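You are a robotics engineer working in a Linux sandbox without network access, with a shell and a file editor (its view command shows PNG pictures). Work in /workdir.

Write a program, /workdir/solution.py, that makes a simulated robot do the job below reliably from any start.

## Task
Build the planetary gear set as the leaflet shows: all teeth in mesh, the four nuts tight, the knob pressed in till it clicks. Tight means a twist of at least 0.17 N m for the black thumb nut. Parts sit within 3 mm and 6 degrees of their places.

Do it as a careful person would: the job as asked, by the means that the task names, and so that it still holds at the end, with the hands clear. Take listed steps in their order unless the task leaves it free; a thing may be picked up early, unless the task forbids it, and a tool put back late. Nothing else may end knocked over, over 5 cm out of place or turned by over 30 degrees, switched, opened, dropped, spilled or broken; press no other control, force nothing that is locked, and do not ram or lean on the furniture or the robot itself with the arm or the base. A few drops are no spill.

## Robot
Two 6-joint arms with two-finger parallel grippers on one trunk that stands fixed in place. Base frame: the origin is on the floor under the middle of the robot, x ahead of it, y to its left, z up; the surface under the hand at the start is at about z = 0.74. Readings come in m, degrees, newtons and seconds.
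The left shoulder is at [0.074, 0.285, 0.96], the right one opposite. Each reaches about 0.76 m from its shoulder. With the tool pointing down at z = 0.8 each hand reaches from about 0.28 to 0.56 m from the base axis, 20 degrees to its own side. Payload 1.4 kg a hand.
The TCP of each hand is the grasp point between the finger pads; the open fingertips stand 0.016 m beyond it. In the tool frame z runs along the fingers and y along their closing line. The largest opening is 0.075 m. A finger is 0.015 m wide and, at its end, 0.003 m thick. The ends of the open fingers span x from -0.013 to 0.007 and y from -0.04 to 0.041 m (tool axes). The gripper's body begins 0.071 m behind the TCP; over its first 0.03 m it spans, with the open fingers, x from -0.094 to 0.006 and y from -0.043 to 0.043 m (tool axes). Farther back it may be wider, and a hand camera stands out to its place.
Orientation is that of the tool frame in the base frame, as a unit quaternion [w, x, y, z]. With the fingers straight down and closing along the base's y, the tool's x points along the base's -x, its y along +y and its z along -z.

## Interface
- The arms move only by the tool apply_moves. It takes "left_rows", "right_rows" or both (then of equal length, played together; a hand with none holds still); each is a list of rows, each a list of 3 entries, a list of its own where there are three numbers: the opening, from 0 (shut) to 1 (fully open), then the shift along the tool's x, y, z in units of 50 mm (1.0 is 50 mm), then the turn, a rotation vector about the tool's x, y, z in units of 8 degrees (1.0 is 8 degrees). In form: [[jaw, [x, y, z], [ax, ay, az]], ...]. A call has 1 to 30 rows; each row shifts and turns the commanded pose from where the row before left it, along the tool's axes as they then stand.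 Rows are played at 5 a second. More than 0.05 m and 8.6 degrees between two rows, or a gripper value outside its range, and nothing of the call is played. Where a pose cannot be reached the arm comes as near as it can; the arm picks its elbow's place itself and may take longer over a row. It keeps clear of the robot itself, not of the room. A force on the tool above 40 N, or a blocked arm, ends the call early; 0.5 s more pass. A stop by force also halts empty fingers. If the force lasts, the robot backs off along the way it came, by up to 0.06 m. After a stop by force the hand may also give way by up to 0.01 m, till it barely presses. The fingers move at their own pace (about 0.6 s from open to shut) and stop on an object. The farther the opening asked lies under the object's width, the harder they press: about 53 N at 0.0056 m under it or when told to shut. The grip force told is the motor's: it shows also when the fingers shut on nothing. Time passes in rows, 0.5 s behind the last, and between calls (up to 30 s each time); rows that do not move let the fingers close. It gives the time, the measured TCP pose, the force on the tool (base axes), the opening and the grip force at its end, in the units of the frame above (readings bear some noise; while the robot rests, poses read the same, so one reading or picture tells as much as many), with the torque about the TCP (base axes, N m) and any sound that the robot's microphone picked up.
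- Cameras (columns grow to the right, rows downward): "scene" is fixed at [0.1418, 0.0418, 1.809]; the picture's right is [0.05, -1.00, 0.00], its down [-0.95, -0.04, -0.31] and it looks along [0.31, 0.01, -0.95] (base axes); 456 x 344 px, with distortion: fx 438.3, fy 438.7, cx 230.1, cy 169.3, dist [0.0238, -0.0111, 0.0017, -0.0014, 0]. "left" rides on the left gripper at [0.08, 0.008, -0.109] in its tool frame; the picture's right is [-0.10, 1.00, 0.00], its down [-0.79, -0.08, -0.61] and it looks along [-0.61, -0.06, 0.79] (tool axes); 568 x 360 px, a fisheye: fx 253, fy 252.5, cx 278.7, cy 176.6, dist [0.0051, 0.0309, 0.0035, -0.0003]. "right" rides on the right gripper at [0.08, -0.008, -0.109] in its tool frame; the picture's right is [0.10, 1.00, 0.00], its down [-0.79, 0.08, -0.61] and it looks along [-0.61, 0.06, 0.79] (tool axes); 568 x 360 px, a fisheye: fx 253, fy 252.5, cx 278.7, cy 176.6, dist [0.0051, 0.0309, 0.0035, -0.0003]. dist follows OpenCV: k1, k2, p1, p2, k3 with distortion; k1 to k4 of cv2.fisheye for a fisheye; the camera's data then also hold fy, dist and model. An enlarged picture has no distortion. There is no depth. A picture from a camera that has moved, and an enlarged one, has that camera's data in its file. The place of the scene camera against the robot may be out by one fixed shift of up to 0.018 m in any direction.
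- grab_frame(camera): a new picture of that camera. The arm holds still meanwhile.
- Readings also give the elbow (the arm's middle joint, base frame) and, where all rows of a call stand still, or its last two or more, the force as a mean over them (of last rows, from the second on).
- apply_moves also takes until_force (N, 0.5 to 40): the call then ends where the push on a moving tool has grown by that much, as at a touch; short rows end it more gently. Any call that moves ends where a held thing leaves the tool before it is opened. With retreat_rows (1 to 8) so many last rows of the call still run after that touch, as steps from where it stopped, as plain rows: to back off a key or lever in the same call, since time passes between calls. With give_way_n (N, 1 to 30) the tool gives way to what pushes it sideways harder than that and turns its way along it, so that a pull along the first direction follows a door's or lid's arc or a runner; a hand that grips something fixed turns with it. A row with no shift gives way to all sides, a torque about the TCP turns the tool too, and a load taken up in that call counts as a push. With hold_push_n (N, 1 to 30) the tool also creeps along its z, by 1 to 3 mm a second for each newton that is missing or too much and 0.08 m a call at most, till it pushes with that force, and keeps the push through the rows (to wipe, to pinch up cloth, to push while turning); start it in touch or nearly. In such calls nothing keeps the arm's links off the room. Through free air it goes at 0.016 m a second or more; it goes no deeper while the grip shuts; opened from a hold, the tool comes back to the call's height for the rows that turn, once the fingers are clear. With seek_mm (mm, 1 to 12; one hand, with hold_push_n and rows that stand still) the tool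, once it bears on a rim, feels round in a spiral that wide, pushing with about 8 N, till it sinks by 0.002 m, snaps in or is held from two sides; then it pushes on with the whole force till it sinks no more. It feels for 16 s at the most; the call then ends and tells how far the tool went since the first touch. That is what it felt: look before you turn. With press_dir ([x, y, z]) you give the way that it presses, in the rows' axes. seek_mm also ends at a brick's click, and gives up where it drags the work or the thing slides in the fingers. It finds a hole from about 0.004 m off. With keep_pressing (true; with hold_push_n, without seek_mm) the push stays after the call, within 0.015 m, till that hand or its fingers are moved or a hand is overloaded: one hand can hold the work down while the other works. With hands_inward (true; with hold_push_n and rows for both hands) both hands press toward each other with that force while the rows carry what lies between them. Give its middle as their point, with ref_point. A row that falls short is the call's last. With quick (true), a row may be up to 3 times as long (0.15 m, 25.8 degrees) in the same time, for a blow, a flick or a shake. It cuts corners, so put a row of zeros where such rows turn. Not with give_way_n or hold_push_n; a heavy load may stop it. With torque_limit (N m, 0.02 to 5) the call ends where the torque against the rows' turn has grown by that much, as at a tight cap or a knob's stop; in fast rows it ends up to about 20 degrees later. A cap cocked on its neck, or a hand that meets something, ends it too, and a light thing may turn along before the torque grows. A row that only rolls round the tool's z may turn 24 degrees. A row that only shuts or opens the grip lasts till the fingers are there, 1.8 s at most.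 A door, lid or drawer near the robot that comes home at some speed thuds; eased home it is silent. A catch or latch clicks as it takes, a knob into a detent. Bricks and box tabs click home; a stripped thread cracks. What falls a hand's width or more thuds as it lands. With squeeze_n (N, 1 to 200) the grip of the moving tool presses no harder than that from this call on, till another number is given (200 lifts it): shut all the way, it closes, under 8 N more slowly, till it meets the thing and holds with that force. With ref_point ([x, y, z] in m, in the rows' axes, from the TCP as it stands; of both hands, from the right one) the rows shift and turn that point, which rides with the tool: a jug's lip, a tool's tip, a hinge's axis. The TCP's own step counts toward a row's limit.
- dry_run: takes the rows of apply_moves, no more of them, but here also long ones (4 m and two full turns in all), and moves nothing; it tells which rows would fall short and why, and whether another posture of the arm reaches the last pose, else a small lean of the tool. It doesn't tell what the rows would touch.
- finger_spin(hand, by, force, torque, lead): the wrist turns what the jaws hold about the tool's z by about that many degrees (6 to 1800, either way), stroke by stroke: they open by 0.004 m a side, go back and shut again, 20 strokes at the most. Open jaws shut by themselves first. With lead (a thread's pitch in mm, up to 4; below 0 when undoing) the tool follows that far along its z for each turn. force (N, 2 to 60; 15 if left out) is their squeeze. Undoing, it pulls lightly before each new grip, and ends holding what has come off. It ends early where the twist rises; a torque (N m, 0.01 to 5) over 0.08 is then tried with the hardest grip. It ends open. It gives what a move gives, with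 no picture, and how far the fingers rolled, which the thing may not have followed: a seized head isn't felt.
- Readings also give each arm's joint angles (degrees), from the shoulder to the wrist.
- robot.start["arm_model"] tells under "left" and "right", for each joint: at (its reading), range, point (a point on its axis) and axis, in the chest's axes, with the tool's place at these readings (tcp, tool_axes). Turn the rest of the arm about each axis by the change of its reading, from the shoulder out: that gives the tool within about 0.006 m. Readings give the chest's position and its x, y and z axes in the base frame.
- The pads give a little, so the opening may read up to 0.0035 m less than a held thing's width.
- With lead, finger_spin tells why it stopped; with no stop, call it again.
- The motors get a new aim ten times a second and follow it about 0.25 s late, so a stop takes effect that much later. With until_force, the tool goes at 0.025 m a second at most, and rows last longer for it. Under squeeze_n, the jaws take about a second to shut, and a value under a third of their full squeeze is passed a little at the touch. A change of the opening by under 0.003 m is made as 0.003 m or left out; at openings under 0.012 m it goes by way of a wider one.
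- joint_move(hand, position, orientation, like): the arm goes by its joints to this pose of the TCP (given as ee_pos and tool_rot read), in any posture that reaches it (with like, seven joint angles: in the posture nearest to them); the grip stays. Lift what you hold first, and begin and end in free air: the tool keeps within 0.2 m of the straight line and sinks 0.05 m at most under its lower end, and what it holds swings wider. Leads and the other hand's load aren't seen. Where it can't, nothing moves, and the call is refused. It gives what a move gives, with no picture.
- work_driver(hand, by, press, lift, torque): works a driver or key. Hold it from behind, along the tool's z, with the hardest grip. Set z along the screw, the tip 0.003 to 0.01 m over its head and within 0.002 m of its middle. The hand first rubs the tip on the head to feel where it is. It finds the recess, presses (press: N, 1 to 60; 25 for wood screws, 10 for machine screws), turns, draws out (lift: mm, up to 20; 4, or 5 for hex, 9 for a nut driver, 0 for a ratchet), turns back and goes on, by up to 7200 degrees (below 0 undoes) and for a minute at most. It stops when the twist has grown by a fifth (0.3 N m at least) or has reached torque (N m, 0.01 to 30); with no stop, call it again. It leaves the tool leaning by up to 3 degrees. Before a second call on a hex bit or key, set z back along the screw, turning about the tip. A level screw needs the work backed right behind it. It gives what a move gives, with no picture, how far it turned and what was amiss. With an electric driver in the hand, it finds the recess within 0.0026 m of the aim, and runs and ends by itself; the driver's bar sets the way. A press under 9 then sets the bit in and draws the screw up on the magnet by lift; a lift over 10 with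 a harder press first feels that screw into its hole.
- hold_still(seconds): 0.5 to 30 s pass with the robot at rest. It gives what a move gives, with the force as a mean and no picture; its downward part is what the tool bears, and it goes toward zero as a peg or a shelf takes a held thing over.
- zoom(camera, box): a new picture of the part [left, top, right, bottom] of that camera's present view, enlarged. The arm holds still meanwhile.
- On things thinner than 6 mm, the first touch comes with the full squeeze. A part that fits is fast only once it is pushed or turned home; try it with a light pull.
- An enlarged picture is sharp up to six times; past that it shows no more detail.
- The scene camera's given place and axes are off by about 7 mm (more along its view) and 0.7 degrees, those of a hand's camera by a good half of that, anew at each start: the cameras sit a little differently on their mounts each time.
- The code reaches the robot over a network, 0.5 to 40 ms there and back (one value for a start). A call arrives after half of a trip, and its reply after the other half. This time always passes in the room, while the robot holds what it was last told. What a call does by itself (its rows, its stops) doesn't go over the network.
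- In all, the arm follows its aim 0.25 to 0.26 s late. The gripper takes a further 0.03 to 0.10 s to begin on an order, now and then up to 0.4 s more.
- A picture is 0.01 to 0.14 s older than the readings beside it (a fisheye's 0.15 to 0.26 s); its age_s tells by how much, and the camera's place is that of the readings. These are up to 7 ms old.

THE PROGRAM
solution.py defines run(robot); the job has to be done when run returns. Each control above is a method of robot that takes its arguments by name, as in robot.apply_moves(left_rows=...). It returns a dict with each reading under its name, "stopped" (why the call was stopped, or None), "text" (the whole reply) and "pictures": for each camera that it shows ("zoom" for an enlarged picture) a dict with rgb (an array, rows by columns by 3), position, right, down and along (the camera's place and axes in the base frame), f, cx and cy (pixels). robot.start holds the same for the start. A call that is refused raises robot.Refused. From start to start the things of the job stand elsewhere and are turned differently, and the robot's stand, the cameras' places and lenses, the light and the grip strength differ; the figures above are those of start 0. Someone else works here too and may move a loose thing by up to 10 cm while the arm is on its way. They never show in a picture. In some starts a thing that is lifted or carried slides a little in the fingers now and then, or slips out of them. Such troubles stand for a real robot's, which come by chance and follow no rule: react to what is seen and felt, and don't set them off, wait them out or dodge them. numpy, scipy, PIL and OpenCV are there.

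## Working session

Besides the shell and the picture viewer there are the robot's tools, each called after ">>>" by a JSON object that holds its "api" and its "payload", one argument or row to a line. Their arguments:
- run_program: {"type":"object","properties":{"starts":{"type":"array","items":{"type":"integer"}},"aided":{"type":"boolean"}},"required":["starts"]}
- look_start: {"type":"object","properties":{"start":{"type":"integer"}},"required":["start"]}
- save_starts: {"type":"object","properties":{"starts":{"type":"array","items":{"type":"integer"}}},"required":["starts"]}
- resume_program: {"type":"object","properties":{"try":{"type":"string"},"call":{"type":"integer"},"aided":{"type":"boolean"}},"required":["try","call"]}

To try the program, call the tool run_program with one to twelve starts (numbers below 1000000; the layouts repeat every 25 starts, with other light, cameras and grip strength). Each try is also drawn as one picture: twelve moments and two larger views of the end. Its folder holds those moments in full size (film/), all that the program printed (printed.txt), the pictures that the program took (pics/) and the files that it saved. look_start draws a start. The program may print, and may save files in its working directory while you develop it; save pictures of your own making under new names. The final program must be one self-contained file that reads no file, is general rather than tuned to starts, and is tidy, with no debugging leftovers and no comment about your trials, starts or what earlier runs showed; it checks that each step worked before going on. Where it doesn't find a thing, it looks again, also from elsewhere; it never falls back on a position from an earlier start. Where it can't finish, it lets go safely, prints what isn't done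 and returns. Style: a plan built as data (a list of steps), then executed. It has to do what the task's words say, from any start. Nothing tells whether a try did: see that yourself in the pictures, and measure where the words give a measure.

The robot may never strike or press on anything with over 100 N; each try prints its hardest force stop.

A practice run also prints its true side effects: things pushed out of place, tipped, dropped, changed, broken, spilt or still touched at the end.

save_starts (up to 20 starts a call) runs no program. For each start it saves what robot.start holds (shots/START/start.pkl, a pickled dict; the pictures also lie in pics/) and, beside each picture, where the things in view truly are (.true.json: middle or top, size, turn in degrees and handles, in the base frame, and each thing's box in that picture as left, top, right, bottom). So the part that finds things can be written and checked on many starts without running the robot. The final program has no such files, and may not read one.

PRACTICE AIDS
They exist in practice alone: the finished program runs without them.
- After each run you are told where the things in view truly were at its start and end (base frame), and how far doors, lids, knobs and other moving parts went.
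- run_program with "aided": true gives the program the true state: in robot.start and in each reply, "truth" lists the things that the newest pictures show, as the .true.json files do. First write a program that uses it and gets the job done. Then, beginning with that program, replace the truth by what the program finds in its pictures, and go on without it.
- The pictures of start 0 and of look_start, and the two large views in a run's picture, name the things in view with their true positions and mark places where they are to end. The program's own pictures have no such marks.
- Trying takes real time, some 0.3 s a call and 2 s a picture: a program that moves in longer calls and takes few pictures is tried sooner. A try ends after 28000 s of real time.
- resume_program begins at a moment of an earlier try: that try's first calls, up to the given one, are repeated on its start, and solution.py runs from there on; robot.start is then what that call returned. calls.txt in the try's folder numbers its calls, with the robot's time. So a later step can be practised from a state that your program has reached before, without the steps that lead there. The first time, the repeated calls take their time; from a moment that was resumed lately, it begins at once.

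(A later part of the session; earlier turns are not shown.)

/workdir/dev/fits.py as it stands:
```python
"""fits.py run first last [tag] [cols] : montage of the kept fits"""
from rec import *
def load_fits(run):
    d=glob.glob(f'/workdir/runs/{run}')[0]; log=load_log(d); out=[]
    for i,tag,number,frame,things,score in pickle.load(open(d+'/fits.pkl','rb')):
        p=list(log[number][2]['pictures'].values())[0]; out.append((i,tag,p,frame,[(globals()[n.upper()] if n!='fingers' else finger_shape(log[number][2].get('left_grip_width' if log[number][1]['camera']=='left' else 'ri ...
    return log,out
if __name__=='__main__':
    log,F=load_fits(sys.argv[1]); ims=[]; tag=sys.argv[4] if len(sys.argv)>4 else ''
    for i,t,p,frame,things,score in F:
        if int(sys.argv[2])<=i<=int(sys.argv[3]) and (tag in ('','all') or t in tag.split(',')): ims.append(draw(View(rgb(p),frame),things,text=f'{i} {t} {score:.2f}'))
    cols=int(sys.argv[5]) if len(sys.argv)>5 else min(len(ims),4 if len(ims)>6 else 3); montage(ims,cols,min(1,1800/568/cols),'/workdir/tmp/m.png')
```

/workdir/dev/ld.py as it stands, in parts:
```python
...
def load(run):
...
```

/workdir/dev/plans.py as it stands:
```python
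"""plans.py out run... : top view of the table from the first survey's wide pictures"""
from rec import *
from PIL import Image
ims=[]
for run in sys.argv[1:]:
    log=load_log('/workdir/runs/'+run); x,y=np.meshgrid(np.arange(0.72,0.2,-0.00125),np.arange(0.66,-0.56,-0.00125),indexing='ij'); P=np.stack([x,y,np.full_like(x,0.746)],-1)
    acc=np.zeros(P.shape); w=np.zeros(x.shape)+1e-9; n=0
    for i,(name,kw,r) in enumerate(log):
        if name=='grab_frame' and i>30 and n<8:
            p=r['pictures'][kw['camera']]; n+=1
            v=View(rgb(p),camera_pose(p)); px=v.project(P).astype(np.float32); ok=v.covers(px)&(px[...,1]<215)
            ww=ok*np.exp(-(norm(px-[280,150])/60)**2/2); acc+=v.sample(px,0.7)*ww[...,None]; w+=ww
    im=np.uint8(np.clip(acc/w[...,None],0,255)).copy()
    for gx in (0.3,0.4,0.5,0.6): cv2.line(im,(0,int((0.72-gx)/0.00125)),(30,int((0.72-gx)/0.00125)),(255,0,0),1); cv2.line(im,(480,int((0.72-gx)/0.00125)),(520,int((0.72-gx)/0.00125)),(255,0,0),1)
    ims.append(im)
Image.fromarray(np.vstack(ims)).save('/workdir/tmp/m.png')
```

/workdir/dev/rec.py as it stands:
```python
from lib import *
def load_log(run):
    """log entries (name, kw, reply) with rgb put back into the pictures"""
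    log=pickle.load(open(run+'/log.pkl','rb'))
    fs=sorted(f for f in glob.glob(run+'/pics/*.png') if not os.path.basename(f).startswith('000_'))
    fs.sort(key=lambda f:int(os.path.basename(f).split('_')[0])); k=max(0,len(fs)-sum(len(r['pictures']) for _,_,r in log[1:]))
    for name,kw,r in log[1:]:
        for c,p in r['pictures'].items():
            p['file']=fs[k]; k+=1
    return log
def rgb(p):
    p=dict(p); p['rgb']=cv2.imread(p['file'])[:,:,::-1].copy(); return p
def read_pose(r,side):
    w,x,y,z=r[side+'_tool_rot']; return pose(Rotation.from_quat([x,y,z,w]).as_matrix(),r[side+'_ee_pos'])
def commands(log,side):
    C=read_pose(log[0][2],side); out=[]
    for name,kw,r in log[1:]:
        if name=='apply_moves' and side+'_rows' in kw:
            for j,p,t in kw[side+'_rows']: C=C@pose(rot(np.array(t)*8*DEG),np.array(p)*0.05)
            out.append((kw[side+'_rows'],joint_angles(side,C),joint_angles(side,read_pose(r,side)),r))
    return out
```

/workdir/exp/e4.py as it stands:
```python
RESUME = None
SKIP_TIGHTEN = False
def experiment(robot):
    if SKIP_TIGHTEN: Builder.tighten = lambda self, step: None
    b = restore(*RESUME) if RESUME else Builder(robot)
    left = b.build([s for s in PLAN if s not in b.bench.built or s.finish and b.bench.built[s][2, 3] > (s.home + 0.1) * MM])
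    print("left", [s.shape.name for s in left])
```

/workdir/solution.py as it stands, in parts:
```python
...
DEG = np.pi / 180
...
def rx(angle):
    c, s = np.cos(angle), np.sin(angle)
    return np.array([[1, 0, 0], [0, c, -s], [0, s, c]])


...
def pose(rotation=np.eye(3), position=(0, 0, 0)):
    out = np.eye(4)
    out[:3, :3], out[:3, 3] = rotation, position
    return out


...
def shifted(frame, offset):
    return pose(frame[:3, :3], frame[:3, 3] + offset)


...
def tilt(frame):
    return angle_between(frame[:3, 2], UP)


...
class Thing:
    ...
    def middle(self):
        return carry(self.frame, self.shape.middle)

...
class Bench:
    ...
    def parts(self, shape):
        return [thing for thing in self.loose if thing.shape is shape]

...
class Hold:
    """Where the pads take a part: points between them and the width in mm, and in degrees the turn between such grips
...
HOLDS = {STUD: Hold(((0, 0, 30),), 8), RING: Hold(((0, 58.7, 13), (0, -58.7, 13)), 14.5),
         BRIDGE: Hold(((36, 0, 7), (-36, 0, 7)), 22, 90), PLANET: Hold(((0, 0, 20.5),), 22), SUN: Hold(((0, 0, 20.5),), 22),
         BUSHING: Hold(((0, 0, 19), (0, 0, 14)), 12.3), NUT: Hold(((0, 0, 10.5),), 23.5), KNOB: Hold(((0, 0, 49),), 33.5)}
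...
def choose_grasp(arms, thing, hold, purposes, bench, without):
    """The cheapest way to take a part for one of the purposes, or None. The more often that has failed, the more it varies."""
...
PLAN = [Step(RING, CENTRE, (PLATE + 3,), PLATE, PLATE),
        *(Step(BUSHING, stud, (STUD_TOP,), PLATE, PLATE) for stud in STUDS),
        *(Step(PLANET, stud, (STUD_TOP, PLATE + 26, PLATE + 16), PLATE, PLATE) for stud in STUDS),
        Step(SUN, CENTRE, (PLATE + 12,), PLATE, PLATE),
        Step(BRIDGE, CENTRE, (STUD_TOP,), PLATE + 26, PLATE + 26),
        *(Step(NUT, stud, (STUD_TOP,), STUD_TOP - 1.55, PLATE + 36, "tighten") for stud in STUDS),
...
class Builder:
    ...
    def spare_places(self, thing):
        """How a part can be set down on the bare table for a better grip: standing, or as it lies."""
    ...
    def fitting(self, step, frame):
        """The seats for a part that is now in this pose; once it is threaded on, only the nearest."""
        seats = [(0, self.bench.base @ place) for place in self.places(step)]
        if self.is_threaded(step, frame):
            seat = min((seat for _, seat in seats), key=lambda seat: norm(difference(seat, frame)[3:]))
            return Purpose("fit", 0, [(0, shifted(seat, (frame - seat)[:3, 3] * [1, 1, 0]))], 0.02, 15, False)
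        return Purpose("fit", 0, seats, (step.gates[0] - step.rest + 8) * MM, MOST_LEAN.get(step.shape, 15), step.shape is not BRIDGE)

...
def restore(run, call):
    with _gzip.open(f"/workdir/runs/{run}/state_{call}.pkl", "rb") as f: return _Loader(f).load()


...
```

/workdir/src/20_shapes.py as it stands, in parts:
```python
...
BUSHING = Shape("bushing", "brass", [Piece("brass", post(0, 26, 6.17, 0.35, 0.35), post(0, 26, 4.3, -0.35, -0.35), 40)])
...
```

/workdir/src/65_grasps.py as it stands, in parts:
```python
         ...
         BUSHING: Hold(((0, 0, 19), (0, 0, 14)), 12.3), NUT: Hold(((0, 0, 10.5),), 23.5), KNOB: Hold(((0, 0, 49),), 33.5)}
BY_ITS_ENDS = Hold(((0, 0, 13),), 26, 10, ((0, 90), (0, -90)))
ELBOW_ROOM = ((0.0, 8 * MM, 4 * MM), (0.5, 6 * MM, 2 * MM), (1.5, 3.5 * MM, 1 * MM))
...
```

```bash
cd /workdir/dev && OMP_NUM_THREADS=1 python plans.py 029_start16; grep -n "def bin_cells" -A22 ../src/30_vision.py
```

```text
351:    def bin_cells(self):
352-        """The points of the plan that the light blue bin covers."""
353-        marks = cv2.morphologyEx(np.uint8((likeness(self.rgb, "sky") > 0.45) & (likeness(self.rgb, "blue") < 0.45) & self.valid),
354-                                 cv2.MORPH_OPEN, self.disc(4 * MM))
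355-        _, labels, stats, _ = cv2.connectedComponentsWithStats(marks)
356-        large = np.isin(labels, np.flatnonzero(stats[1:, 4] * self.STEP ** 2 > 0.04 ** 2) + 1)
357-        if large.any():
358-            return cv2.fillConvexPoly(np.zeros_like(marks), cv2.convexHull(np.int32(np.argwhere(large)[:, ::-1])), 1) > 0
359-        return large
360-
361-
362-def landmarks(views):
363-    """Points in the room that two of the pictures agree on."""
364-    sift, features, points = cv2.SIFT_create(), [], [np.zeros((0, 3))]
365-    for view in views:
366-        keys, looks = sift.detectAndCompute(np.uint8(np.clip(view.rgb.mean(-1), 0, 255)), None)
367-        if len(keys) > 10:
368-            features.append((view.eye, view.rays([key.pt for key in keys]), looks))
369-    for (eye, rays, looks), (other_eye, other_rays, other_looks) in combinations(features, 2):
370-        pairs = [(a.queryIdx, a.trainIdx) for a, b in cv2.BFMatcher().knnMatch(looks, other_looks, 2) if a.distance < 0.75 * b.distance]
371-        first, second = rays[[a for a, _ in pairs]], other_rays[[b for _, b in pairs]]
372-        across = np.cross(first, second)
373-        depth = (np.cross(other_eye - eye, second) * across).sum(1) / (norm(across) ** 2 + 1e-12)
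```

View /workdir/tmp/m.png

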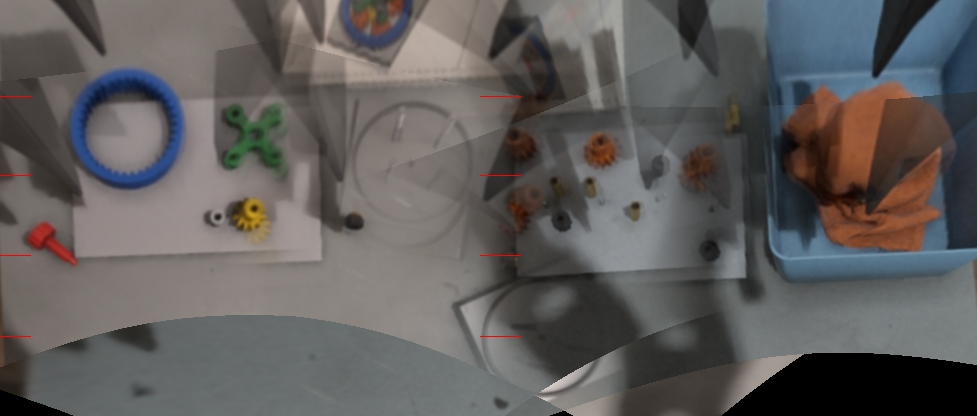

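View /workdir/runs/029_start16/film/11_679s.png

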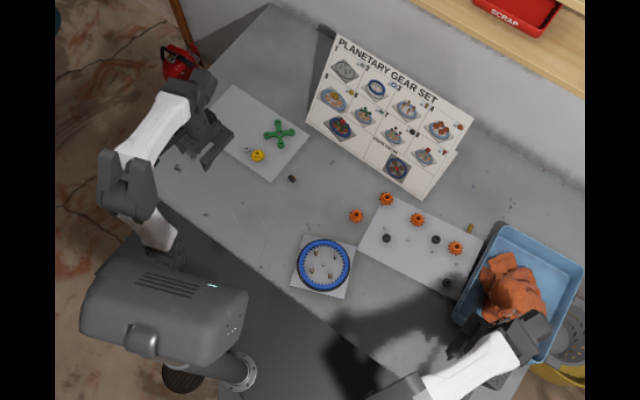

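```bash
cd /workdir && cat > tmp/t1.py <<'EOF'
import sys,time,gzip,pickle
src=open('/workdir/solution.py').read(); g={'__name__':'sol'}; exec(src,g); globals().update(g)
class R:
    log=[0]; Refused=Exception
g['_REC'][0]=R()
g['note']=lambda *a: None
b=restore('029_start16',188)
for a in b.arms: a.trim=np.zeros(6); a.rows=0
b.setbacks=0
th=b.bench.parts(BUSHING)[0]
F=pickle.load(open('/workdir/runs/029_start16/fits.pkl','rb'))
f0=[f for f in F if f[0]==191][0][4][0][1]; th.measured=True
print(f0.round(3))
b.bench.loose=[th]
E2=Hold(((0, 0, 13),), 26, 10, tuple((0,r*s) for r in (90,84,96) for s in (1,-1)))
g['BY_ITS_ENDS']=E2
for mid in ([0.617,-0.243],[0.601,-0.255],[0.601,-0.2]):
  th.frame=f0; th.frame=shifted(f0,np.r_[np.array(mid)-th.middle[:2],0])
  for flip in (0,1):
    if flip: th.frame=th.frame@pose(rx(np.pi),2*BUSHING.middle)
    for hold in (E2,HOLDS[BUSHING]):
        t=time.time(); P=[b.fitting(PLAN[4],th.frame)]+b.spare_places(th); t1=time.time()
        gr=choose_grasp(b.arms,th,hold,P,b.bench,th)
        print(mid,flip,hold.width,gr and (gr.arm.side,gr.purpose.name,180-tilt(th.frame@gr.grip)/DEG,gr.opening,(th.frame@gr.grip)[2,1]),round(t1-t,1),round(time.time()-t1,1))
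EOF
cd tmp && OMP_NUM_THREADS=1 python t1.py; grep -n "def hand_skin" -B3 -A22 ../src/20_shapes.py; grep -n "def resting" -A22 ../src/*.py
```

```text
[[ 0.06  -0.145 -0.988  0.643]
 [-0.241  0.958 -0.156 -0.239]
 [ 0.969  0.248  0.023  0.744]
 [ 0.     0.     0.     1.   ]]
[0.617, -0.243] 0 26 None 0.1 0.0
[0.617, -0.243] 0 12.3 None 0.1 0.3
[0.617, -0.243] 1 26 None 0.1 0.0
[0.617, -0.243] 1 12.3 None 0.1 0.1
[0.601, -0.255] 0 26 ('right', 'lay', 11.029426451071203, 0.042, np.float64(-0.0803896059077504)) 0.1 0.1
[0.601, -0.255] 0 12.3 None 0.2 0.4
[0.601, -0.255] 1 26 ('right', 'lay', 11.029426451071203, 0.042, np.float64(-0.08038960590775047)) 0.1 0.1
[0.601, -0.255] 1 12.3 None 0.1 0.1
[0.601, -0.2] 0 26 None 0.1 0.0
[0.601, -0.2] 0 12.3 ('right', 'stand', 51.20222553081405, 0.0283, np.float64(-1.0162678405045134e-17)) 0.1 0.4
[0.601, -0.2] 1 26 None 0.1 0.0
[0.601, -0.2] 1 12.3 None 0.1 0.1
214-BODY_CORNERS = np.array([*product((-94, 6), (-50, 50), (-130, -71)), *product((94,), (-20, 20), (-130, -100))]) * MM
215-
216-
217:def hand_skin(*widths):
218-    """Points on the gripper and its camera, in the tool's frame, with the fingers at each of these openings."""
219-    return np.vstack([BODY_SKIN] + [(FINGER_SKIN + [0, width / 2, 0]) * [1, side, 1] for width in widths for side in (1, -1)])
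220-
221-
222-PLATE, STUD_TOP = 14, 59
223-STUDS = [36 * MM * flat((k + 0.5) * np.pi / 2) for k in range(4)]
224-BASE, RING, BRIDGE = base_shape(), ring_shape(), bridge_shape()
225-PLANET, SUN = gear_shape("planet", "orange", 6.5), gear_shape("sun", "yellow", 4.3)
226-STUD = Shape("stud", "steel", [Piece("steel", post(0, STUD_TOP, 4, 0, 1))])
227-BUSHING = Shape("bushing", "brass", [Piece("brass", post(0, 26, 6.17, 0.35, 0.35), post(0, 26, 4.3, -0.35, -0.35), 40)])
228-NUT = Shape("nut", "slate", [Piece("slate", fluted(4, 15, 12, 1.07, 10, 1.05), post(4, 15, 4.3), 60),
229-                             Piece("brass", post(0, 4, 8, 0.7), post(0, 4, 4.3, -0.7))], 36 * DEG)
230-KNOB = Shape("knob", "red", [Piece("red", fluted(41.3, 56.4, 17, 0.95, 14, 1.6), count=84),
231-                             Piece("red", post(0, 10, 3.8, 1.3) + post(10, 41.3, 6.9, 1))], 2 * np.pi / 14)
232-
233-
../src/30_vision.py:260:def resting(shape, frame, floor):
../src/30_vision.py-261-    return shifted(frame, UP * (floor - carry(frame, shape.points)[:, 2].min()))
../src/30_vision.py-262-
../src/30_vision.py-263-
../src/30_vision.py-264-def recognise(view, shape, near, floor, others, upright):
../src/30_vision.py-265-    """Fits, best first, of a part that lies about there: only standing, or in any way."""
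../src/30_vision.py-266-    starts = []
../src/30_vision.py-267-    for frame in search_shape(view, shape, near, floor, 0 if upright else MOST_TILT[shape]):
../src/30_vision.py-268-        if len(starts) < 6 and all(angle_between(frame[:3, 2], other[:3, 2]) > 22 * DEG for other in starts):
../src/30_vision.py-269-            starts.append(frame)
../src/30_vision.py-270-    fits = []
../src/30_vision.py-271-    for start in starts:
../src/30_vision.py-272-        fit = fit_spins([view], shape, start, others, reaches=(3, 2, 1.2), shift=np.array([8, 8, 4]) * MM, turn=(3 if upright else 12) * DEG)
../src/30_vision.py-273-        fits.append(fit_shape([view], shape, fit.frame, others, (1.5, 1, 0.6), np.array([8, 8, 4]) * MM, 12 * DEG, resting(shape, fit.frame, floor)))
../src/30_vision.py-274-    return sorted(fits, key=Fit.merit, reverse=True)
../src/30_vision.py-275-
../src/30_vision.py-276-
../src/30_vision.py-277-def white_balance(view):
../src/30_vision.py-278-    """Gains that make the grey table in a picture neutral."""
../src/30_vision.py-279-    rgb = view.rgb[20:140, 150:420].reshape(-1, 3) + 1
../src/30_vision.py-280-    return 1 / np.median(rgb / rgb.mean(1, keepdims=True), axis=0)
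../src/30_vision.py-281-
../src/30_vision.py-282-
```

```bash
cd /workdir && python - <<'EOF'
p='src/65_grasps.py'; s=open(p).read()
s=s.replace("BY_ITS_ENDS = Hold(((0, 0, 13),), 26, 10, ((0, 90), (0, -90)))","BY_ITS_ENDS = Hold(((0, 0, 13),), 26, 10, tuple((0, side * roll) for side in (1, -1) for roll in (90, 84, 96, 79, 101)))")
open(p,'w').write(s)
EOF
python dev/build.py final && python -c "
import ast;ast.parse(open('solution.py').read())" && wc solution.py && python dev/build.py dev exp/e4.py && cat dev/harness.py src/90_run.py
```

```text
  2035  13310 107952 solution.py


# ======== dev harness (not part of the final program)
import pickle as _pickle, time as _time, traceback as _tb, os as _os, glob as _glob, gzip as _gzip
np.set_printoptions(precision=4, suppress=True, linewidth=190)
_REC = [None]


def note(*words):
    def show(w):
        if isinstance(w, (float, np.floating)): return f"{w:.2f}"
        if isinstance(w, np.ndarray): return "[" + " ".join(f"{x:.1f}" for x in w.ravel()) + "]"
        return str(w)
    with open("notes.txt", "a") as f: f.write(f"{len(_REC[0].log) - 1} " + " ".join(map(show, words)) + "\n")


def keep(tag, view, things, score=0.0):
    """Remembers a fit so that it can be drawn or redone offline."""
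    _REC[0].fits.append((len(_REC[0].log) - 1, tag, view.number, view.frame, [(s.name, f) for s, f in things], score))


def gap6(d): return np.array(d) / np.repeat([MM, DEG], 3)


def true_parts():
    """(name, offset from the nearest spot, foot height, tilt, yaw on base) of the parts that are over the base"""
    truth = next((r["truth"] for _, _, r in reversed(_REC[0].log) if r.get("truth")), None)
    base = [t for t in truth or [] if t["name"] == "gear base"]
    if not base: return []
    centre, yaw, out = np.array(base[0]["centre"]), base[0]["yaw"] * DEG, []
    for t in truth:
        d = (np.array(t["centre"]) - centre) * [1, 1, 0]
        if t is not base[0] and norm(d) < 0.09:
            miss = min((rz(yaw) @ spot - d for spot in [CENTRE, *STUDS]), key=norm)
            out.append((t["name"].split()[-2 if "gear" in t["name"] else -1], miss[:2] / MM, round((t["foot_top_z"][0] - TABLE) / MM), t["tilt"], round(t["yaw"] - yaw / DEG)))
    return out


def true_miss(arm, step):
    some = [t for t in true_parts() if t[0] == step.shape.name]
    if not some: return ""
    t = max(some, key=lambda t: t[2])
    return f"TRUE [{t[1][0]:.1f} {t[1][1]:.1f}] foot {t[2]} tilt {t[3]}"


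def true_state():
    return " ".join(f"{n[:2]}({m[0]:.0f},{m[1]:.0f},z{z}" + (f",t{t}" if t else "") + ")" for n, m, z, t, y in true_parts())


class _Saver(_pickle.Pickler):
    def persistent_id(self, o):
        if isinstance(o, Shape): return "shape", o.name
        if isinstance(o, Step): return "step", PLAN.index(o)
        if isinstance(o, Recorder): return "robot", 0
        if isinstance(o, type) and globals().get(o.__name__) is o: return "class", o.__name__


class _Loader(_pickle.Unpickler):
    def persistent_load(self, pid):
        kind, key = pid
        return {"shape": lambda: globals()[key.upper()], "step": lambda: PLAN[key], "robot": lambda: _REC[0], "class": lambda: globals()[key]}[kind]()


def checkpoint(builder):
    for r in (builder.bench.furniture, builder.bench.unknown): r.grown = {}
    with _gzip.open(f"state_{len(_REC[0].log) - 1}.pkl", "wb", 1) as f: _Saver(f).dump(builder)
    note("CHECKPOINT", len(builder.bench.built), "built", true_state())


def restore(run, call):
    with _gzip.open(f"/workdir/runs/{run}/state_{call}.pkl", "rb") as f: return _Loader(f).load()


class Recorder:
    def __init__(self, robot):
        self._robot, self.start, self.Refused, self.fits, self.pictures = robot, robot.start, robot.Refused, [], 0
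        self.log = [("start", {}, self._strip(robot.start))]

    def _strip(self, r):
        r = dict(r)
        r["pictures"] = {c: {k: v for k, v in p.items() if k != "rgb"} for c, p in r.get("pictures", {}).items()}
        return r

    def __getattr__(self, name):
        def call(**kw):
            r = getattr(self._robot, name)(**kw)
            for p in r.get("pictures", {}).values(): p["number"] = len(self.log)
            self.log.append((name, kw, self._strip(r)))
            return r
        return call


_main = globals().get("experiment") or run


def run(robot):
    rec = _REC[0] = Recorder(robot)
    t0, c0 = _time.time(), _time.process_time()
    try:
        _main(rec)
    except BaseException:
        print(_tb.format_exc()[-1500:])
    finally:
        _pickle.dump(rec.log, open("log.pkl", "wb")); _pickle.dump(rec.fits, open("fits.pkl", "wb"))
        print("calls", len(rec.log), "wall", round(_time.time() - t0), "cpu", round(_time.process_time() - c0))


def run(robot):
    left = Builder(robot).build(PLAN)
    print("Not done: " + ", ".join(step.shape.name for step in left) if left else "The gear set is built.")
```

>>> {"api": "run_program", "payload": {
  "starts": [1,3,5,10,16,19],
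  "aided": true
}}

```text
start 1: the program ran to its end; ended at 1595 s after 784 calls; force stops 0; side effects: none; picture: runs/032_start1/film.png
truly, at the start (base frame, m): gear base middle [0.525, 0.148, 0.769], turned 57.0 degrees; ring gear middle [0.503, 0.563, 0.754], turned 79.0 degrees; sun gear middle [0.456, 0.337, 0.758], turned 1.0 degrees; cross bridge middle [0.507, 0.42, 0.751], turned -9.0 degrees; brass bushing middle [0.475, -0.085, 0.759], turned -56.0 degrees; planet gear middle [0.596, -0.013, 0.757], turned -91.0 degrees; brass bushing middle [0.505, 0.019, 0.759], turned 21.0 degrees; planet gear middle [0.527, -0.085, 0.758], turned 100.0 degrees; brass bushing middle [0.523, -0.037, 0.759], turned -113.0 degrees; planet gear middle [0.533, -0.226, 0.758], turned 22.0 degrees; brass bushing middle [0.547, -0.278, 0.753], turned 10.0 degrees; planet gear middle [0.441, -0.21, 0.758], turned -137.0 degrees; black thumb nut middle [0.597, -0.23, 0.75], turned 156.0 degrees; black thumb nut middle [0.449, -0.05, 0.753], turned 93.0 degrees; black thumb nut middle [0.418, -0.279, 0.75], turned -159.0 degrees; black thumb nut middle [0.459, -0.144, 0.753], turned 96.0 degrees
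truly, at the end (base frame, m): gear base middle [0.3, 0.042, 0.769], turned 32.0 degrees; ring gear middle [0.299, 0.042, 0.762], turned -43.0 degrees; sun gear middle [0.3, 0.041, 0.766], turned -13.0 degrees; cross bridge middle [0.299, 0.042, 0.785], turned -149.0 degrees; brass bushing middle [0.334, 0.034, 0.767], turned -70.0 degrees; planet gear middle [0.291, 0.007, 0.766], turned -120.0 degrees; brass bushing middle [0.308, 0.077, 0.767], turned -37.0 degrees; planet gear middle [0.308, 0.077, 0.766], turned -117.0 degrees; brass bushing middle [0.265, 0.051, 0.767], turned -49.0 degrees; planet gear middle [0.264, 0.05, 0.766], turned 92.0 degrees; planet gear middle [0.334, 0.034, 0.766], turned -148.0 degrees; black thumb nut middle [0.265, 0.05, 0.797], turned -127.0 degrees; black thumb nut middle [0.335, 0.034, 0.797], turned 132.0 degrees; black thumb nut middle [0.421, -0.291, 0.75], turned -167.0 degrees; black thumb nut middle [0.308, 0.077, 0.797], turned 144.0 degrees; drive knob middle [0.334, 0.387, 0.752], turned 31.0 degrees
Trying again, as the nut is not where it was.
Trying again, as the nut is not where it was.
Trying again, as the nut is not where it was.
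Trying again, as the nut is not where it was.
Trying again, as the nut is not where it was.
Trying again, as the nut is not where it was.
Trying again, as the nut is not where it was.
Trying again, as the nut is not where it was.
Trying again, as the nut is not where it was.
Trying again, as the nut is not where it was.
Trying again, as the nut is not where it was.
left ['nut', 'knob']
calls 785 wall 2527 cpu 246

start 3: the program ran to its end; ended at 1910 s after 961 calls; force stops 0; side effects: none; picture: runs/032_start3/film.png
truly, at the start (base frame, m): gear base middle [0.485, 0.043, 0.769], turned -86.0 degrees; ring gear middle [0.509, 0.467, 0.754], turned 128.0 degrees; sun gear middle [0.439, 0.21, 0.758], turned -88.0 degrees; cross bridge middle [0.56, 0.263, 0.751], turned 162.0 degrees; brass bushing middle [0.517, -0.356, 0.759], turned 3.0 degrees; planet gear middle [0.566, -0.073, 0.758], turned -179.0 degrees; brass bushing middle [0.609, -0.292, 0.746], turned 89.0 degrees; planet gear middle [0.538, -0.18, 0.758], turned -12.0 degrees; brass bushing middle [0.521, -0.308, 0.759], turned -91.0 degrees; planet gear middle [0.426, -0.18, 0.758], turned 47.0 degrees; brass bushing middle [0.461, -0.291, 0.759], turned -153.0 degrees; planet gear middle [0.577, -0.349, 0.758], turned -39.0 degrees; black thumb nut middle [0.432, -0.079, 0.753], turned -44.0 degrees; black thumb nut middle [0.477, -0.346, 0.753], turned 64.0 degrees; black thumb nut middle [0.482, -0.197, 0.753], turned 83.0 degrees; black thumb nut middle [0.433, -0.328, 0.753], turned -90.0 degrees
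truly, at the end (base frame, m): gear base middle [0.298, 0.01, 0.769], turned -111.0 degrees; ring gear middle [0.298, 0.01, 0.762], turned 74.0 degrees; sun gear middle [0.298, 0.01, 0.766], turned -154.0 degrees; cross bridge middle [0.298, 0.01, 0.785], turned 69.0 degrees; planet gear middle [0.265, -0.005, 0.766], turned 67.0 degrees; planet gear middle [0.283, 0.042, 0.766], turned 67.0 degrees; planet gear middle [0.33, 0.025, 0.766], turned 67.0 degrees; planet gear middle [0.313, -0.023, 0.766], turned -83.0 degrees; black thumb nut middle [0.283, 0.043, 0.797], turned -4.0 degrees; black thumb nut middle [0.265, -0.005, 0.797], turned 145.0 degrees; black thumb nut middle [0.313, -0.023, 0.797], turned 135.0 degrees; black thumb nut middle [0.331, 0.024, 0.797], turned -17.0 degrees; drive knob middle [0.298, 0.01, 0.796], turned 27.0 degrees; orange t-shirt middle [0.511, -0.522, 0.776], its own corners (two of the hem, then the upper outer ends) [[0.515, -0.601, 0.745], [0.507, -0.529, 0.745], [0.609, -0.473, 0.745], [0.434, -0.577, 0.745]], the middle of its top edge [0.533, -0.438, 0.749], 21% lying open; ring gear board middle [0.487, 0.319, 0.748], turned -88.0 degrees; laundry bin middle [0.52, -0.525, 0.782], turned 0.0 degrees
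Trying again, as the bushing is not where it was.
Trying again, as the knob is not home.
Trying again, as the knob is not home.
Trying again, as the knob is not home.
Trying again, as the knob is not home.
left []
calls 962 wall 3678 cpu 224

start 5: the program ran to its end; ended at 2311 s after 1092 calls; force stops 0; side effects: none; picture: runs/032_start5/film.png
truly, at the start (base frame, m): gear base middle [0.5, 0.0, 0.769], turned -90.0 degrees; ring gear middle [0.52, 0.386, 0.754], turned -69.0 degrees; sun gear middle [0.449, 0.131, 0.758], turned -129.0 degrees; cross bridge middle [0.535, 0.2, 0.751], turned -92.0 degrees; brass bushing middle [0.481, -0.221, 0.759], turned 21.0 degrees; planet gear middle [0.582, -0.126, 0.758], turned -138.0 degrees; brass bushing middle [0.428, -0.136, 0.759], turned -77.0 degrees; planet gear middle [0.578, -0.19, 0.758], turned 175.0 degrees; brass bushing middle [0.516, -0.098, 0.746], turned 178.0 degrees; planet gear middle [0.555, -0.306, 0.758], turned -68.0 degrees; brass bushing middle [0.489, -0.256, 0.759], turned 35.0 degrees; planet gear middle [0.547, -0.405, 0.758], turned 55.0 degrees; black thumb nut middle [0.441, -0.231, 0.753], turned 111.0 degrees; black thumb nut middle [0.487, -0.439, 0.751], turned -166.0 degrees; black thumb nut middle [0.443, -0.332, 0.753], turned -5.0 degrees; black thumb nut middle [0.405, -0.429, 0.748], turned -171.0 degrees
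truly, at the end (base frame, m): gear base middle [0.294, -0.003, 0.769], turned -138.0 degrees; ring gear middle [0.294, -0.003, 0.762], turned -123.0 degrees; sun gear middle [0.295, -0.002, 0.766], turned 173.0 degrees; cross bridge middle [0.294, -0.003, 0.785], turned -138.0 degrees; planet gear middle [0.33, -0.005, 0.766], turned -166.0 degrees; planet gear middle [0.292, -0.039, 0.766], turned -106.0 degrees; planet gear middle [0.297, 0.033, 0.766], turned -15.0 degrees; planet gear middle [0.259, 0.0, 0.766], turned 14.0 degrees; black thumb nut middle [0.296, 0.033, 0.797], turned 164.0 degrees; black thumb nut middle [0.487, -0.439, 0.751], turned -166.0 degrees; black thumb nut middle [0.258, -0.001, 0.797], turned 22.0 degrees; black thumb nut middle [0.406, -0.44, 0.747], turned -165.0 degrees; drive knob middle [0.448, 0.248, 0.778], turned -92.0 degrees; ring gear board middle [0.495, 0.277, 0.748], turned -92.0 degrees; planet gear board middle [0.494, -0.278, 0.747], turned -90.0 degrees; orange t-shirt middle [0.511, -0.572, 0.776], its own corners (two of the hem, then the upper outer ends) [[0.515, -0.651, 0.745], [0.507, -0.579, 0.745], [0.609, -0.523, 0.745], [0.434, -0.627, 0.745]], the middle of its top edge [0.533, -0.488, 0.749], 21% lying open
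Trying again, as there is no good grip on the bushing.
Trying again, as no nut was found.
Trying again, as no nut was found.
Trying again, as no nut was found.
Trying again, as no nut was found.
Trying again, as no nut was found.
Trying again, as the nut cannot be got at.
Trying again, as the nut cannot be got at.
Trying again, as the nut cannot be got at.
Trying again, as the nut cannot be got at.
Trying again, as the nut cannot be got at.
left ['nut', 'nut', 'knob']
calls 1093 wall 3295 cpu 526

start 10: the program ran to its end; ended at 2068 s after 953 calls; force stops 0; side effects: none; picture: runs/032_start10/film.png
truly, at the start (base frame, m): gear base middle [0.585, 0.05, 0.769], turned -90.0 degrees; ring gear middle [0.542, 0.428, 0.754], turned 11.0 degrees; sun gear middle [0.499, 0.201, 0.758], turned 73.0 degrees; cross bridge middle [0.595, 0.253, 0.751], turned -100.0 degrees; brass bushing middle [0.57, -0.128, 0.759], turned 26.0 degrees; planet gear middle [0.602, -0.066, 0.757], turned 148.0 degrees; brass bushing middle [0.512, -0.244, 0.759], turned 145.0 degrees; planet gear middle [0.624, -0.201, 0.758], turned -94.0 degrees; brass bushing middle [0.481, -0.232, 0.759], turned -73.0 degrees; planet gear middle [0.493, -0.137, 0.758], turned -139.0 degrees; brass bushing middle [0.532, -0.087, 0.759], turned 87.0 degrees; planet gear middle [0.645, -0.373, 0.756], turned 82.0 degrees; black thumb nut middle [0.473, -0.298, 0.753], turned -118.0 degrees; black thumb nut middle [0.488, -0.05, 0.751], turned 171.0 degrees; black thumb nut middle [0.538, -0.292, 0.753], turned 81.0 degrees; black thumb nut middle [0.511, -0.377, 0.75], turned 117.0 degrees
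truly, at the end (base frame, m): gear base middle [0.307, -0.003, 0.769], turned -127.0 degrees; ring gear middle [0.308, -0.002, 0.762], turned -25.0 degrees; sun gear middle [0.308, -0.003, 0.766], turned 16.0 degrees; cross bridge middle [0.307, -0.002, 0.785], turned 143.0 degrees; brass bushing middle [0.312, -0.038, 0.767], turned 118.0 degrees; planet gear middle [0.303, 0.033, 0.766], turned -135.0 degrees; brass bushing middle [0.302, 0.033, 0.767], turned -136.0 degrees; planet gear middle [0.272, -0.008, 0.766], turned 134.0 degrees; brass bushing middle [0.343, 0.002, 0.767], turned -63.0 degrees; planet gear middle [0.343, 0.002, 0.766], turned -105.0 degrees; brass bushing middle [0.272, -0.007, 0.767], turned 176.0 degrees; planet gear middle [0.312, -0.038, 0.766], turned -165.0 degrees; black thumb nut middle [0.343, 0.002, 0.797], turned -63.0 degrees; black thumb nut middle [0.303, 0.033, 0.797], turned -117.0 degrees; black thumb nut middle [0.272, -0.008, 0.797], turned 172.0 degrees; black thumb nut middle [0.511, -0.377, 0.75], turned 117.0 degrees
Trying again, as the planet is not in its place.
Trying again, as the planet is not in its place.
Trying again, as the planet is not in its place.
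Trying again, as the planet is not in its place.
Trying again, as the nut is not where it was.
Trying again, as the nut is not where it was.
Trying again, as the nut is not where it was.
Trying again, as the nut is not where it was.
Trying again, as the nut is not where it was.
Trying again, as the nut is not where it was.
Trying again, as the nut is not where it was.
Trying again, as the nut is not where it was.
Trying again, as the nut is not where it was.
Trying again, as the nut is not where it was.
Trying again, as the nut is not where it was.
left ['nut', 'knob']
calls 954 wall 3697 cpu 286

start 16: the program ran to its end; ended at 560 s after 289 calls; force stops 0; side effects: none; picture: runs/032_start16/film.png
truly, at the start (base frame, m): gear base middle [0.506, 0.158, 0.769], turned -102.0 degrees; ring gear middle [0.548, 0.496, 0.754], turned 95.0 degrees; sun gear middle [0.443, 0.351, 0.758], turned 70.0 degrees; cross bridge middle [0.537, 0.345, 0.751], turned -90.0 degrees; brass bushing middle [0.499, -0.03, 0.759], turned -114.0 degrees; planet gear middle [0.561, 0.018, 0.758], turned -62.0 degrees; brass bushing middle [0.461, -0.125, 0.759], turned 39.0 degrees; planet gear middle [0.546, -0.085, 0.758], turned -79.0 degrees; brass bushing middle [0.496, -0.071, 0.759], turned 155.0 degrees; planet gear middle [0.523, -0.21, 0.758], turned 1.0 degrees; brass bushing middle [0.601, -0.255, 0.746], turned 90.0 degrees; planet gear middle [0.465, 0.029, 0.758], turned -95.0 degrees; black thumb nut middle [0.457, -0.033, 0.753], turned -90.0 degrees; black thumb nut middle [0.413, 0.037, 0.75], turned -106.0 degrees; black thumb nut middle [0.518, -0.153, 0.753], turned -150.0 degrees; black thumb nut middle [0.424, -0.228, 0.753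], turned -90.0 degrees
truly, at the end (base frame, m): gear base middle [0.306, 0.055, 0.769], turned -150.0 degrees; ring gear middle [0.306, 0.056, 0.762], turned 51.0 degrees; sun gear middle [0.443, 0.351, 0.758], turned 70.0 degrees; cross bridge middle [0.537, 0.345, 0.751], turned -90.0 degrees; brass bushing middle [0.315, 0.09, 0.767], turned -98.0 degrees; planet gear middle [0.562, 0.008, 0.758], turned -62.0 degrees; brass bushing middle [0.34, 0.046, 0.767], turned 11.0 degrees; planet gear middle [0.548, -0.094, 0.758], turned -79.0 degrees; brass bushing middle [0.271, 0.065, 0.767], turned -156.0 degrees; planet gear middle [0.524, -0.22, 0.758], turned 1.0 degrees; brass bushing middle [0.637, -0.252, 0.746], turned 98.0 degrees; planet gear middle [0.466, 0.025, 0.757], turned -94.0 degrees; black thumb nut middle [0.458, -0.043, 0.753], turned -90.0 degrees; black thumb nut middle [0.421, 0.029, 0.748], turned -70.0 degrees; black thumb nut middle [0.52, -0.163, 0.753], turned -150.0 degrees; black thumb nut middle [0.425, -0.238, 0.753], turned -90.0 degrees
Trying again, as the bushing was not gripped.
Trying again, as the bushing cannot be got at.
Trying again, as the bushing cannot be got at.
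Trying again, as the bushing cannot be got at.
Trying again, as the bushing cannot be got at.
Trying again, as the bushing cannot be got at.
Trying again, as the bushing cannot be got at.
Trying again, as the bushing cannot be got at.
Trying again, as the bushing cannot be got at.
Trying again, as the bushing cannot be got at.
left ['bushing', 'planet', 'planet', 'planet', 'planet', 'sun', 'bridge', 'nut', 'nut', 'nut', 'nut', 'knob']
calls 290 wall 695 cpu 108

start 19: the program ran to its end; ended at 779 s after 368 calls; force stops 0; side effects: none; picture: runs/032_start19/film.png
truly, at the start (base frame, m): gear base middle [0.481, 0.01, 0.769], turned -94.0 degrees; ring gear middle [0.552, 0.417, 0.753], turned -92.0 degrees; sun gear middle [0.424, 0.185, 0.758], turned -94.0 degrees; cross bridge middle [0.508, 0.226, 0.751], turned -166.0 degrees; brass bushing middle [0.472, -0.339, 0.759], turned -125.0 degrees; planet gear middle [0.451, -0.249, 0.758], turned 77.0 degrees; brass bushing middle [0.402, -0.113, 0.753], turned 13.0 degrees; planet gear middle [0.579, -0.228, 0.758], turned 76.0 degrees; brass bushing middle [0.495, -0.134, 0.759], turned 37.0 degrees; planet gear middle [0.584, -0.312, 0.758], turned -76.0 degrees; brass bushing middle [0.459, -0.44, 0.746], turned -2.0 degrees; planet gear middle [0.595, -0.399, 0.757], turned 31.0 degrees; black thumb nut middle [0.428, -0.19, 0.753], turned 129.0 degrees; black thumb nut middle [0.509, -0.252, 0.753], turned -86.0 degrees; black thumb nut middle [0.433, -0.306, 0.753], turned -90.0 degrees; black thumb nut middle [0.51, -0.308, 0.753], turned 112.0 degrees
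truly, at the end (base frame, m): gear base middle [0.297, 0.021, 0.769], turned -82.0 degrees; ring gear middle [0.297, 0.021, 0.762], turned 141.0 degrees; sun gear middle [0.424, 0.185, 0.758], turned -94.0 degrees; cross bridge middle [0.508, 0.226, 0.751], turned -166.0 degrees; brass bushing middle [0.268, 0.042, 0.767], turned -43.0 degrees; planet gear middle [0.451, -0.249, 0.758], turned 77.0 degrees; brass bushing middle [0.319, 0.049, 0.767], turned 65.0 degrees; planet gear middle [0.579, -0.228, 0.758], turned 76.0 degrees; brass bushing middle [0.275, -0.008, 0.767], turned 88.0 degrees; planet gear middle [0.584, -0.312, 0.758], turned -76.0 degrees; brass bushing middle [0.326, -0.297, 0.746], turned 38.0 degrees; planet gear middle [0.595, -0.399, 0.757], turned 31.0 degrees; black thumb nut middle [0.428, -0.19, 0.753], turned 129.0 degrees; black thumb nut middle [0.509, -0.252, 0.753], turned -86.0 degrees; black thumb nut middle [0.433, -0.306, 0.753], turned -90.0 degrees; black thumb nut middle [0.51, -0.308, 0.753], turned 112.0 degrees
Trying again, as the bushing is not where it was.
Trying again, as the bushing is not where it was.
Trying again, as the bushing is not where it was.
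Trying again, as the bushing is not where it was.
Trying again, as the bushing is not where it was.
Trying again, as the bushing is not where it was.
Trying again, as the bushing is not where it was.
Trying again, as the bushing is not where it was.
Trying again, as the bushing is not where it was.
Trying again, as the bushing is not where it was.
Trying again, as the bushing is not where it was.
left ['bushing', 'planet', 'planet', 'planet', 'planet', 'sun', 'bridge', 'nut', 'nut', 'nut', 'nut', 'knob']
calls 369 wall 832 cpu 118
```

```bash
cd /workdir; cat dev/show.py; python dev/show.py 032_start1 690 790 | cut -c1-170 | head -70
```

```text
"""show.py run first last [regex] : notes of a run, short"""
import sys,glob,re
run=glob.glob(f'/workdir/runs/{sys.argv[1]}')[0]; pat=sys.argv[4] if len(sys.argv)>4 else '.'
for l in open(run+'/notes.txt'):
    if int(sys.argv[2])<=int(l.split()[0])<=int(sys.argv[3]) and re.search(pat,l): print(re.sub(r' +',' ',l.rstrip()).replace('-0.0','0').replace('0.0','0')[:110 if 'CHECK' not in l and 'TROUBLE' not in l else 75])
690 firm 0.21 2.21 96.60
691 firm 0.32 2.29 99.60
692 firm 0.32 2.48 102.51
693 firm 0.40 2.62 105.49
698 base 0.50 [-0.6 0.2 -0.4 0.2 0.1 0.3]
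699 placed 0.78 [-1.0 -0.3 1.9 -0.2 -0.3 54.4]
699 CHECKPOINT 14 built ri(1,0,z14) su(0,1,z14) br(1,0,z40) bu(1,-0,z14) pl
699 STEP 14 nut
703 seen nut 0.75 tilt 41.39 [416.5 -291.8 749.2] moved [0.3 0.2 -0.1]
703 grasp nut right stand lean 3.89 in part 37.50 open 39.50
705 seen nut 03 tilt 90.63 [401.1 -306.8 754.0] moved [-15.3 -15.0 4.8]
705 TROUBLE the nut is not where it was ri(1,0,z14) su(0,1,z14) br(1,0,z40)
708 STEP 14 nut
711 seen nut 0.73 tilt 41.50 [416.5 -291.1 749.5] moved [0 0.7 0.2]
711 grasp nut right stand lean 4.00 in part 37.50 open 39.50
713 seen nut 04 tilt 114.11 [414.3 -316.4 756.1] moved [-2.1 -25.3 6.6]
713 TROUBLE the nut is not where it was ri(1,0,z14) su(0,1,z14) br(1,0,z40)
716 STEP 14 nut
719 seen nut 0.75 tilt 41.54 [416.8 -291.4 749.4] moved [0.3 -0.3 -0.1]
719 grasp nut right stand lean 4.04 in part 37.50 open 39.50
721 seen nut 03 tilt 89.61 [401.2 -307.7 754.2] moved [-15.6 -16.2 4.7]
721 TROUBLE the nut is not where it was ri(1,0,z14) su(0,1,z14) br(1,0,z40)
724 STEP 14 nut
727 seen nut 0.76 tilt 41.48 [416.4 -291.5 748.8] moved [-0.4 -0.1 -0.6]
727 grasp nut right stand lean 10.84 in part 45.00 open 39.50
729 seen nut 05 tilt 106.54 [432.0 -313.6 757.5] moved [15.6 -22.0 8.7]
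729 TROUBLE the nut is not where it was ri(1,0,z14) su(0,1,z14) br(1,0,z40)
732 STEP 14 nut
736 seen nut 0.77 tilt 41.47 [416.9 -291.8 749.3] moved [0.4 -0.3 0.5]
736 grasp nut right stand lean 3.97 in part 37.50 open 39.50
738 seen nut 03 tilt 89.72 [401.0 -307.0 753.9] moved [-15.9 -15.2 4.6]
738 TROUBLE the nut is not where it was ri(1,0,z14) su(0,1,z14) br(1,0,z40)
741 STEP 14 nut
744 seen nut 0.73 tilt 41.55 [416.5 -291.3 749.5] moved [-0.4 0.5 0.2]
744 grasp nut right stand lean 10.83 in part 45.00 open 39.50
746 seen nut 05 tilt 106.41 [432.3 -313.0 757.1] moved [15.8 -21.7 7.7]
746 TROUBLE the nut is not where it was ri(1,0,z14) su(0,1,z14) br(1,0,z40)
749 STEP 14 nut
753 seen nut 0.72 tilt 41.38 [417.1 -291.8 749.5] moved [0.6 -0.4 0]
753 grasp nut right stand lean 3.88 in part 37.50 open 39.50
755 seen nut 03 tilt 90.42 [401.6 -306.8 754.0] moved [-15.4 -15.1 4.5]
755 TROUBLE the nut is not where it was ri(1,0,z14) su(0,1,z14) br(1,0,z40)
758 STEP 14 nut
761 seen nut 0.71 tilt 41.48 [416.7 -291.2 749.3] moved [-0.4 0.5 -0.2]
761 grasp nut right stand lean 3.98 in part 37.50 open 39.50
763 seen nut 03 tilt 120.10 [413.9 -314.6 755.4] moved [-2.8 -23.4 6.1]
763 TROUBLE the nut is not where it was ri(1,0,z14) su(0,1,z14) br(1,0,z40)
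766 STEP 14 nut
769 seen nut 0.73 tilt 41.52 [416.4 -291.4 749.5] moved [-0.2 -0.2 0.2]
769 grasp nut right stand lean 4.02 in part 37.50 open 39.50
771 seen nut 03 tilt 90.70 [400.8 -306.6 754.1] moved [-15.6 -15.1 4.6]
771 TROUBLE the nut is not where it was ri(1,0,z14) su(0,1,z14) br(1,0,z40)
774 STEP 14 nut
777 seen nut 0.76 tilt 41.51 [416.7 -291.2 749.1] moved [0.3 0.3 -0.4]
777 grasp nut right stand lean 10.83 in part 45.00 open 39.50
779 seen nut 06 tilt 60.30 [401.9 -268.6 754.4] moved [-14.8 22.5 5.3]
779 TROUBLE the nut is not where it was ri(1,0,z14) su(0,1,z14) br(1,0,z40)
```

```bash
cd /workdir && sed -i "s/.replace('-0.0','0').replace('0.0','0')//" dev/show.py; python dev/show.py 032_start10 860 960 'seen|grasp|TROUBLE' | head -12; python dev/show.py 032_start19 200 370 'seen|grasp|TROUBLE|put|grip|held' | head -40; cat dev/multi.py
```

```text
874 seen nut 0.88 tilt 34.59 [506.9 -376.8 748.2] moved [0.9 0.5 0.2]
874 grasp nut right stand lean 2.91 in part 37.50 open 39.50
876 seen nut 0.36 tilt 79.83 [504.6 -361.4 754.2] moved [-2.3 15.5 6.0]
876 TROUBLE the nut is not where it was ri(-1,-1,z14) su(-1,0,z14) br(0,-1,
882 seen nut 0.87 tilt 34.53 [506.6 -378.0 748.0] moved [-0.3 -1.2 -0.2]
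882 grasp nut right stand lean 2.97 in part 37.50 open 39.50
884 seen nut 0.41 tilt 118.38 [506.7 -365.7 757.4] moved [0.1 12.3 9.4]
884 TROUBLE the nut is not where it was ri(-1,-1,z14) su(-1,0,z14) br(0,-1,
890 seen nut 0.86 tilt 34.53 [506.5 -377.9 748.1] moved [-0.2 0.1 0.1]
890 grasp nut right stand lean 2.97 in part 37.50 open 39.50
892 seen nut 0.39 tilt 82.31 [504.8 -360.7 754.5] moved [-1.7 17.2 6.4]
892 TROUBLE the nut is not where it was ri(-1,-1,z14) su(-1,0,z14) br(0,-1,
200 held tight 0.90 free 0.90 [-0.2 0.0 0.4 -0.0 0.4 0.0]
200 held 0.90 [-1.1 0.1 -0.3 -0.0 0.1 -0.1]
217 seen bushing 0.87 tilt 0.37 [495.2 -130.7 758.2] moved [-3.6 1.2 0.2]
217 grasp bushing right fit lean 0.00 in part 0.00 open 28.30
219 seen bushing 0.87 tilt 0.43 [494.9 -129.6 758.1] moved [-0.3 1.1 -0.1]
221 grip [1.0 1.1 4.0 0.3 0.0 -0.2] width 11.10
225 held tight 0.70 free 0.69 [0.0 -0.0 -0.1 -0.3 -0.4 -0.1]
225 held 0.70 [-2.2 0.1 -2.1 0.1 0.1 0.1]
240 seen bushing 0.98 tilt 92.08 [319.8 -378.8 744.1] moved [0.7 -0.3 -1.8]
240 grasp bushing right lay lean 9.58 in part 82.50 open 28.30
242 seen bushing 0.92 tilt 89.79 [320.4 -379.2 744.6] moved [0.6 -0.4 0.5]
244 grip [0.9 -1.0 0.5 -0.1 -0.2 0.2] width 11.10
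248 held tight 0.96 free 0.96 [-0.0 -0.0 0.0 -0.2 0.0 0.0]
248 held 0.96 [-0.3 0.2 -1.1 0.0 0.0 0.2]
250 held tight 0.95 free 0.95 [0.0 -0.0 -0.0 -0.1 0.1 0.0]
250 held 0.95 [-0.0 -0.0 0.0 -0.0 0.0 -0.0]
251 put bushing [337.1 -309.0 747.1] tilt 92.06 lean 9.57 [0.4 -0.5 2.5]
256 seen bushing 0.97 tilt 91.30 [328.1 -298.4 745.1] moved [-0.8 0.5 -1.5]
256 grasp bushing left stand lean 46.30 in part 45.00 open 28.30
261 seen bushing 0.74 tilt 75.04 [323.7 -299.4 750.8] moved [-4.3 -1.0 5.7]
261 TROUBLE the bushing is not where it was ri(0,0,z14) bu(0,1,z14) bu(-0,1
268 seen bushing 0.95 tilt 88.87 [328.7 -298.8 744.4] moved [4.9 0.6 -6.4]
268 grasp bushing left stand lean 51.37 in part 37.50 open 28.30
272 seen bushing 0.74 tilt 81.02 [323.1 -299.1 752.5] moved [-5.5 -0.2 8.2]
272 TROUBLE the bushing is not where it was ri(0,0,z14) bu(0,1,z14) bu(-0,1
279 seen bushing 0.97 tilt 89.95 [328.5 -299.1 744.3] moved [5.3 -0.1 -8.2]
279 grasp bushing left stand lean 44.95 in part 45.00 open 28.30
283 seen bushing 0.74 tilt 74.15 [324.0 -299.6 750.3] moved [-4.5 -0.5 6.0]
283 TROUBLE the bushing is not where it was ri(0,0,z14) bu(0,1,z14) bu(-0,1
291 seen bushing 0.97 tilt 88.33 [328.6 -298.9 744.3] moved [4.6 0.7 -6.1]
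291 grasp bushing left stand lean 50.83 in part 37.50 open 28.30
295 seen bushing 0.75 tilt 81.86 [323.3 -298.8 752.7] moved [-5.3 0.0 8.4]
295 TROUBLE the bushing is not where it was ri(0,0,z14) bu(0,1,z14) bu(-0,1
302 seen bushing 0.98 tilt 89.91 [328.6 -298.9 744.1] moved [5.3 -0.1 -8.5]
302 grasp bushing left stand lean 44.91 in part 45.00 open 28.30
306 seen bushing 0.74 tilt 74.34 [323.9 -299.6 750.5] moved [-4.7 -0.6 6.3]
306 TROUBLE the bushing is not where it was ri(0,0,z14) bu(0,1,z14) bu(-0,1
313 seen bushing 0.97 tilt 88.69 [328.6 -298.9 744.2] moved [4.7 0.6 -6.2]
313 grasp bushing left stand lean 51.19 in part 37.50 open 28.30
318 seen bushing 0.74 tilt 80.90 [324.9 -298.2 752.5] moved [-3.8 0.7 8.2]
"""multi.py cols run:call[:tag] ... : montage of kept fits from several runs"""
from fits import *
ims=[]; cache={}
for spec in sys.argv[2:]:
    run,call,*tag=spec.split(':')
    if run not in cache: cache[run]=load_fits(run)[1]
    for i,t,p,frame,things,score in cache[run]:
        if i==int(call) and (not tag or t==tag[0]): ims.append(draw(View(rgb(p),frame),[x for x in things if x[0].name!='fingers'][:1 if t=='base' else 9],text=f'{run[4:]} {i} {t} {score:.2f}')); break
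cols=int(sys.argv[1]); montage(ims,cols,min(1,1700/568/cols),'/workdir/tmp/m.png')
```

```bash
cd /workdir/dev && OMP_NUM_THREADS=1 python multi.py 3 032_start1:703 032_start10:874 032_start19:256 032_start1:705 032_start10:876 032_start19:261
```

```text
(no output)
```

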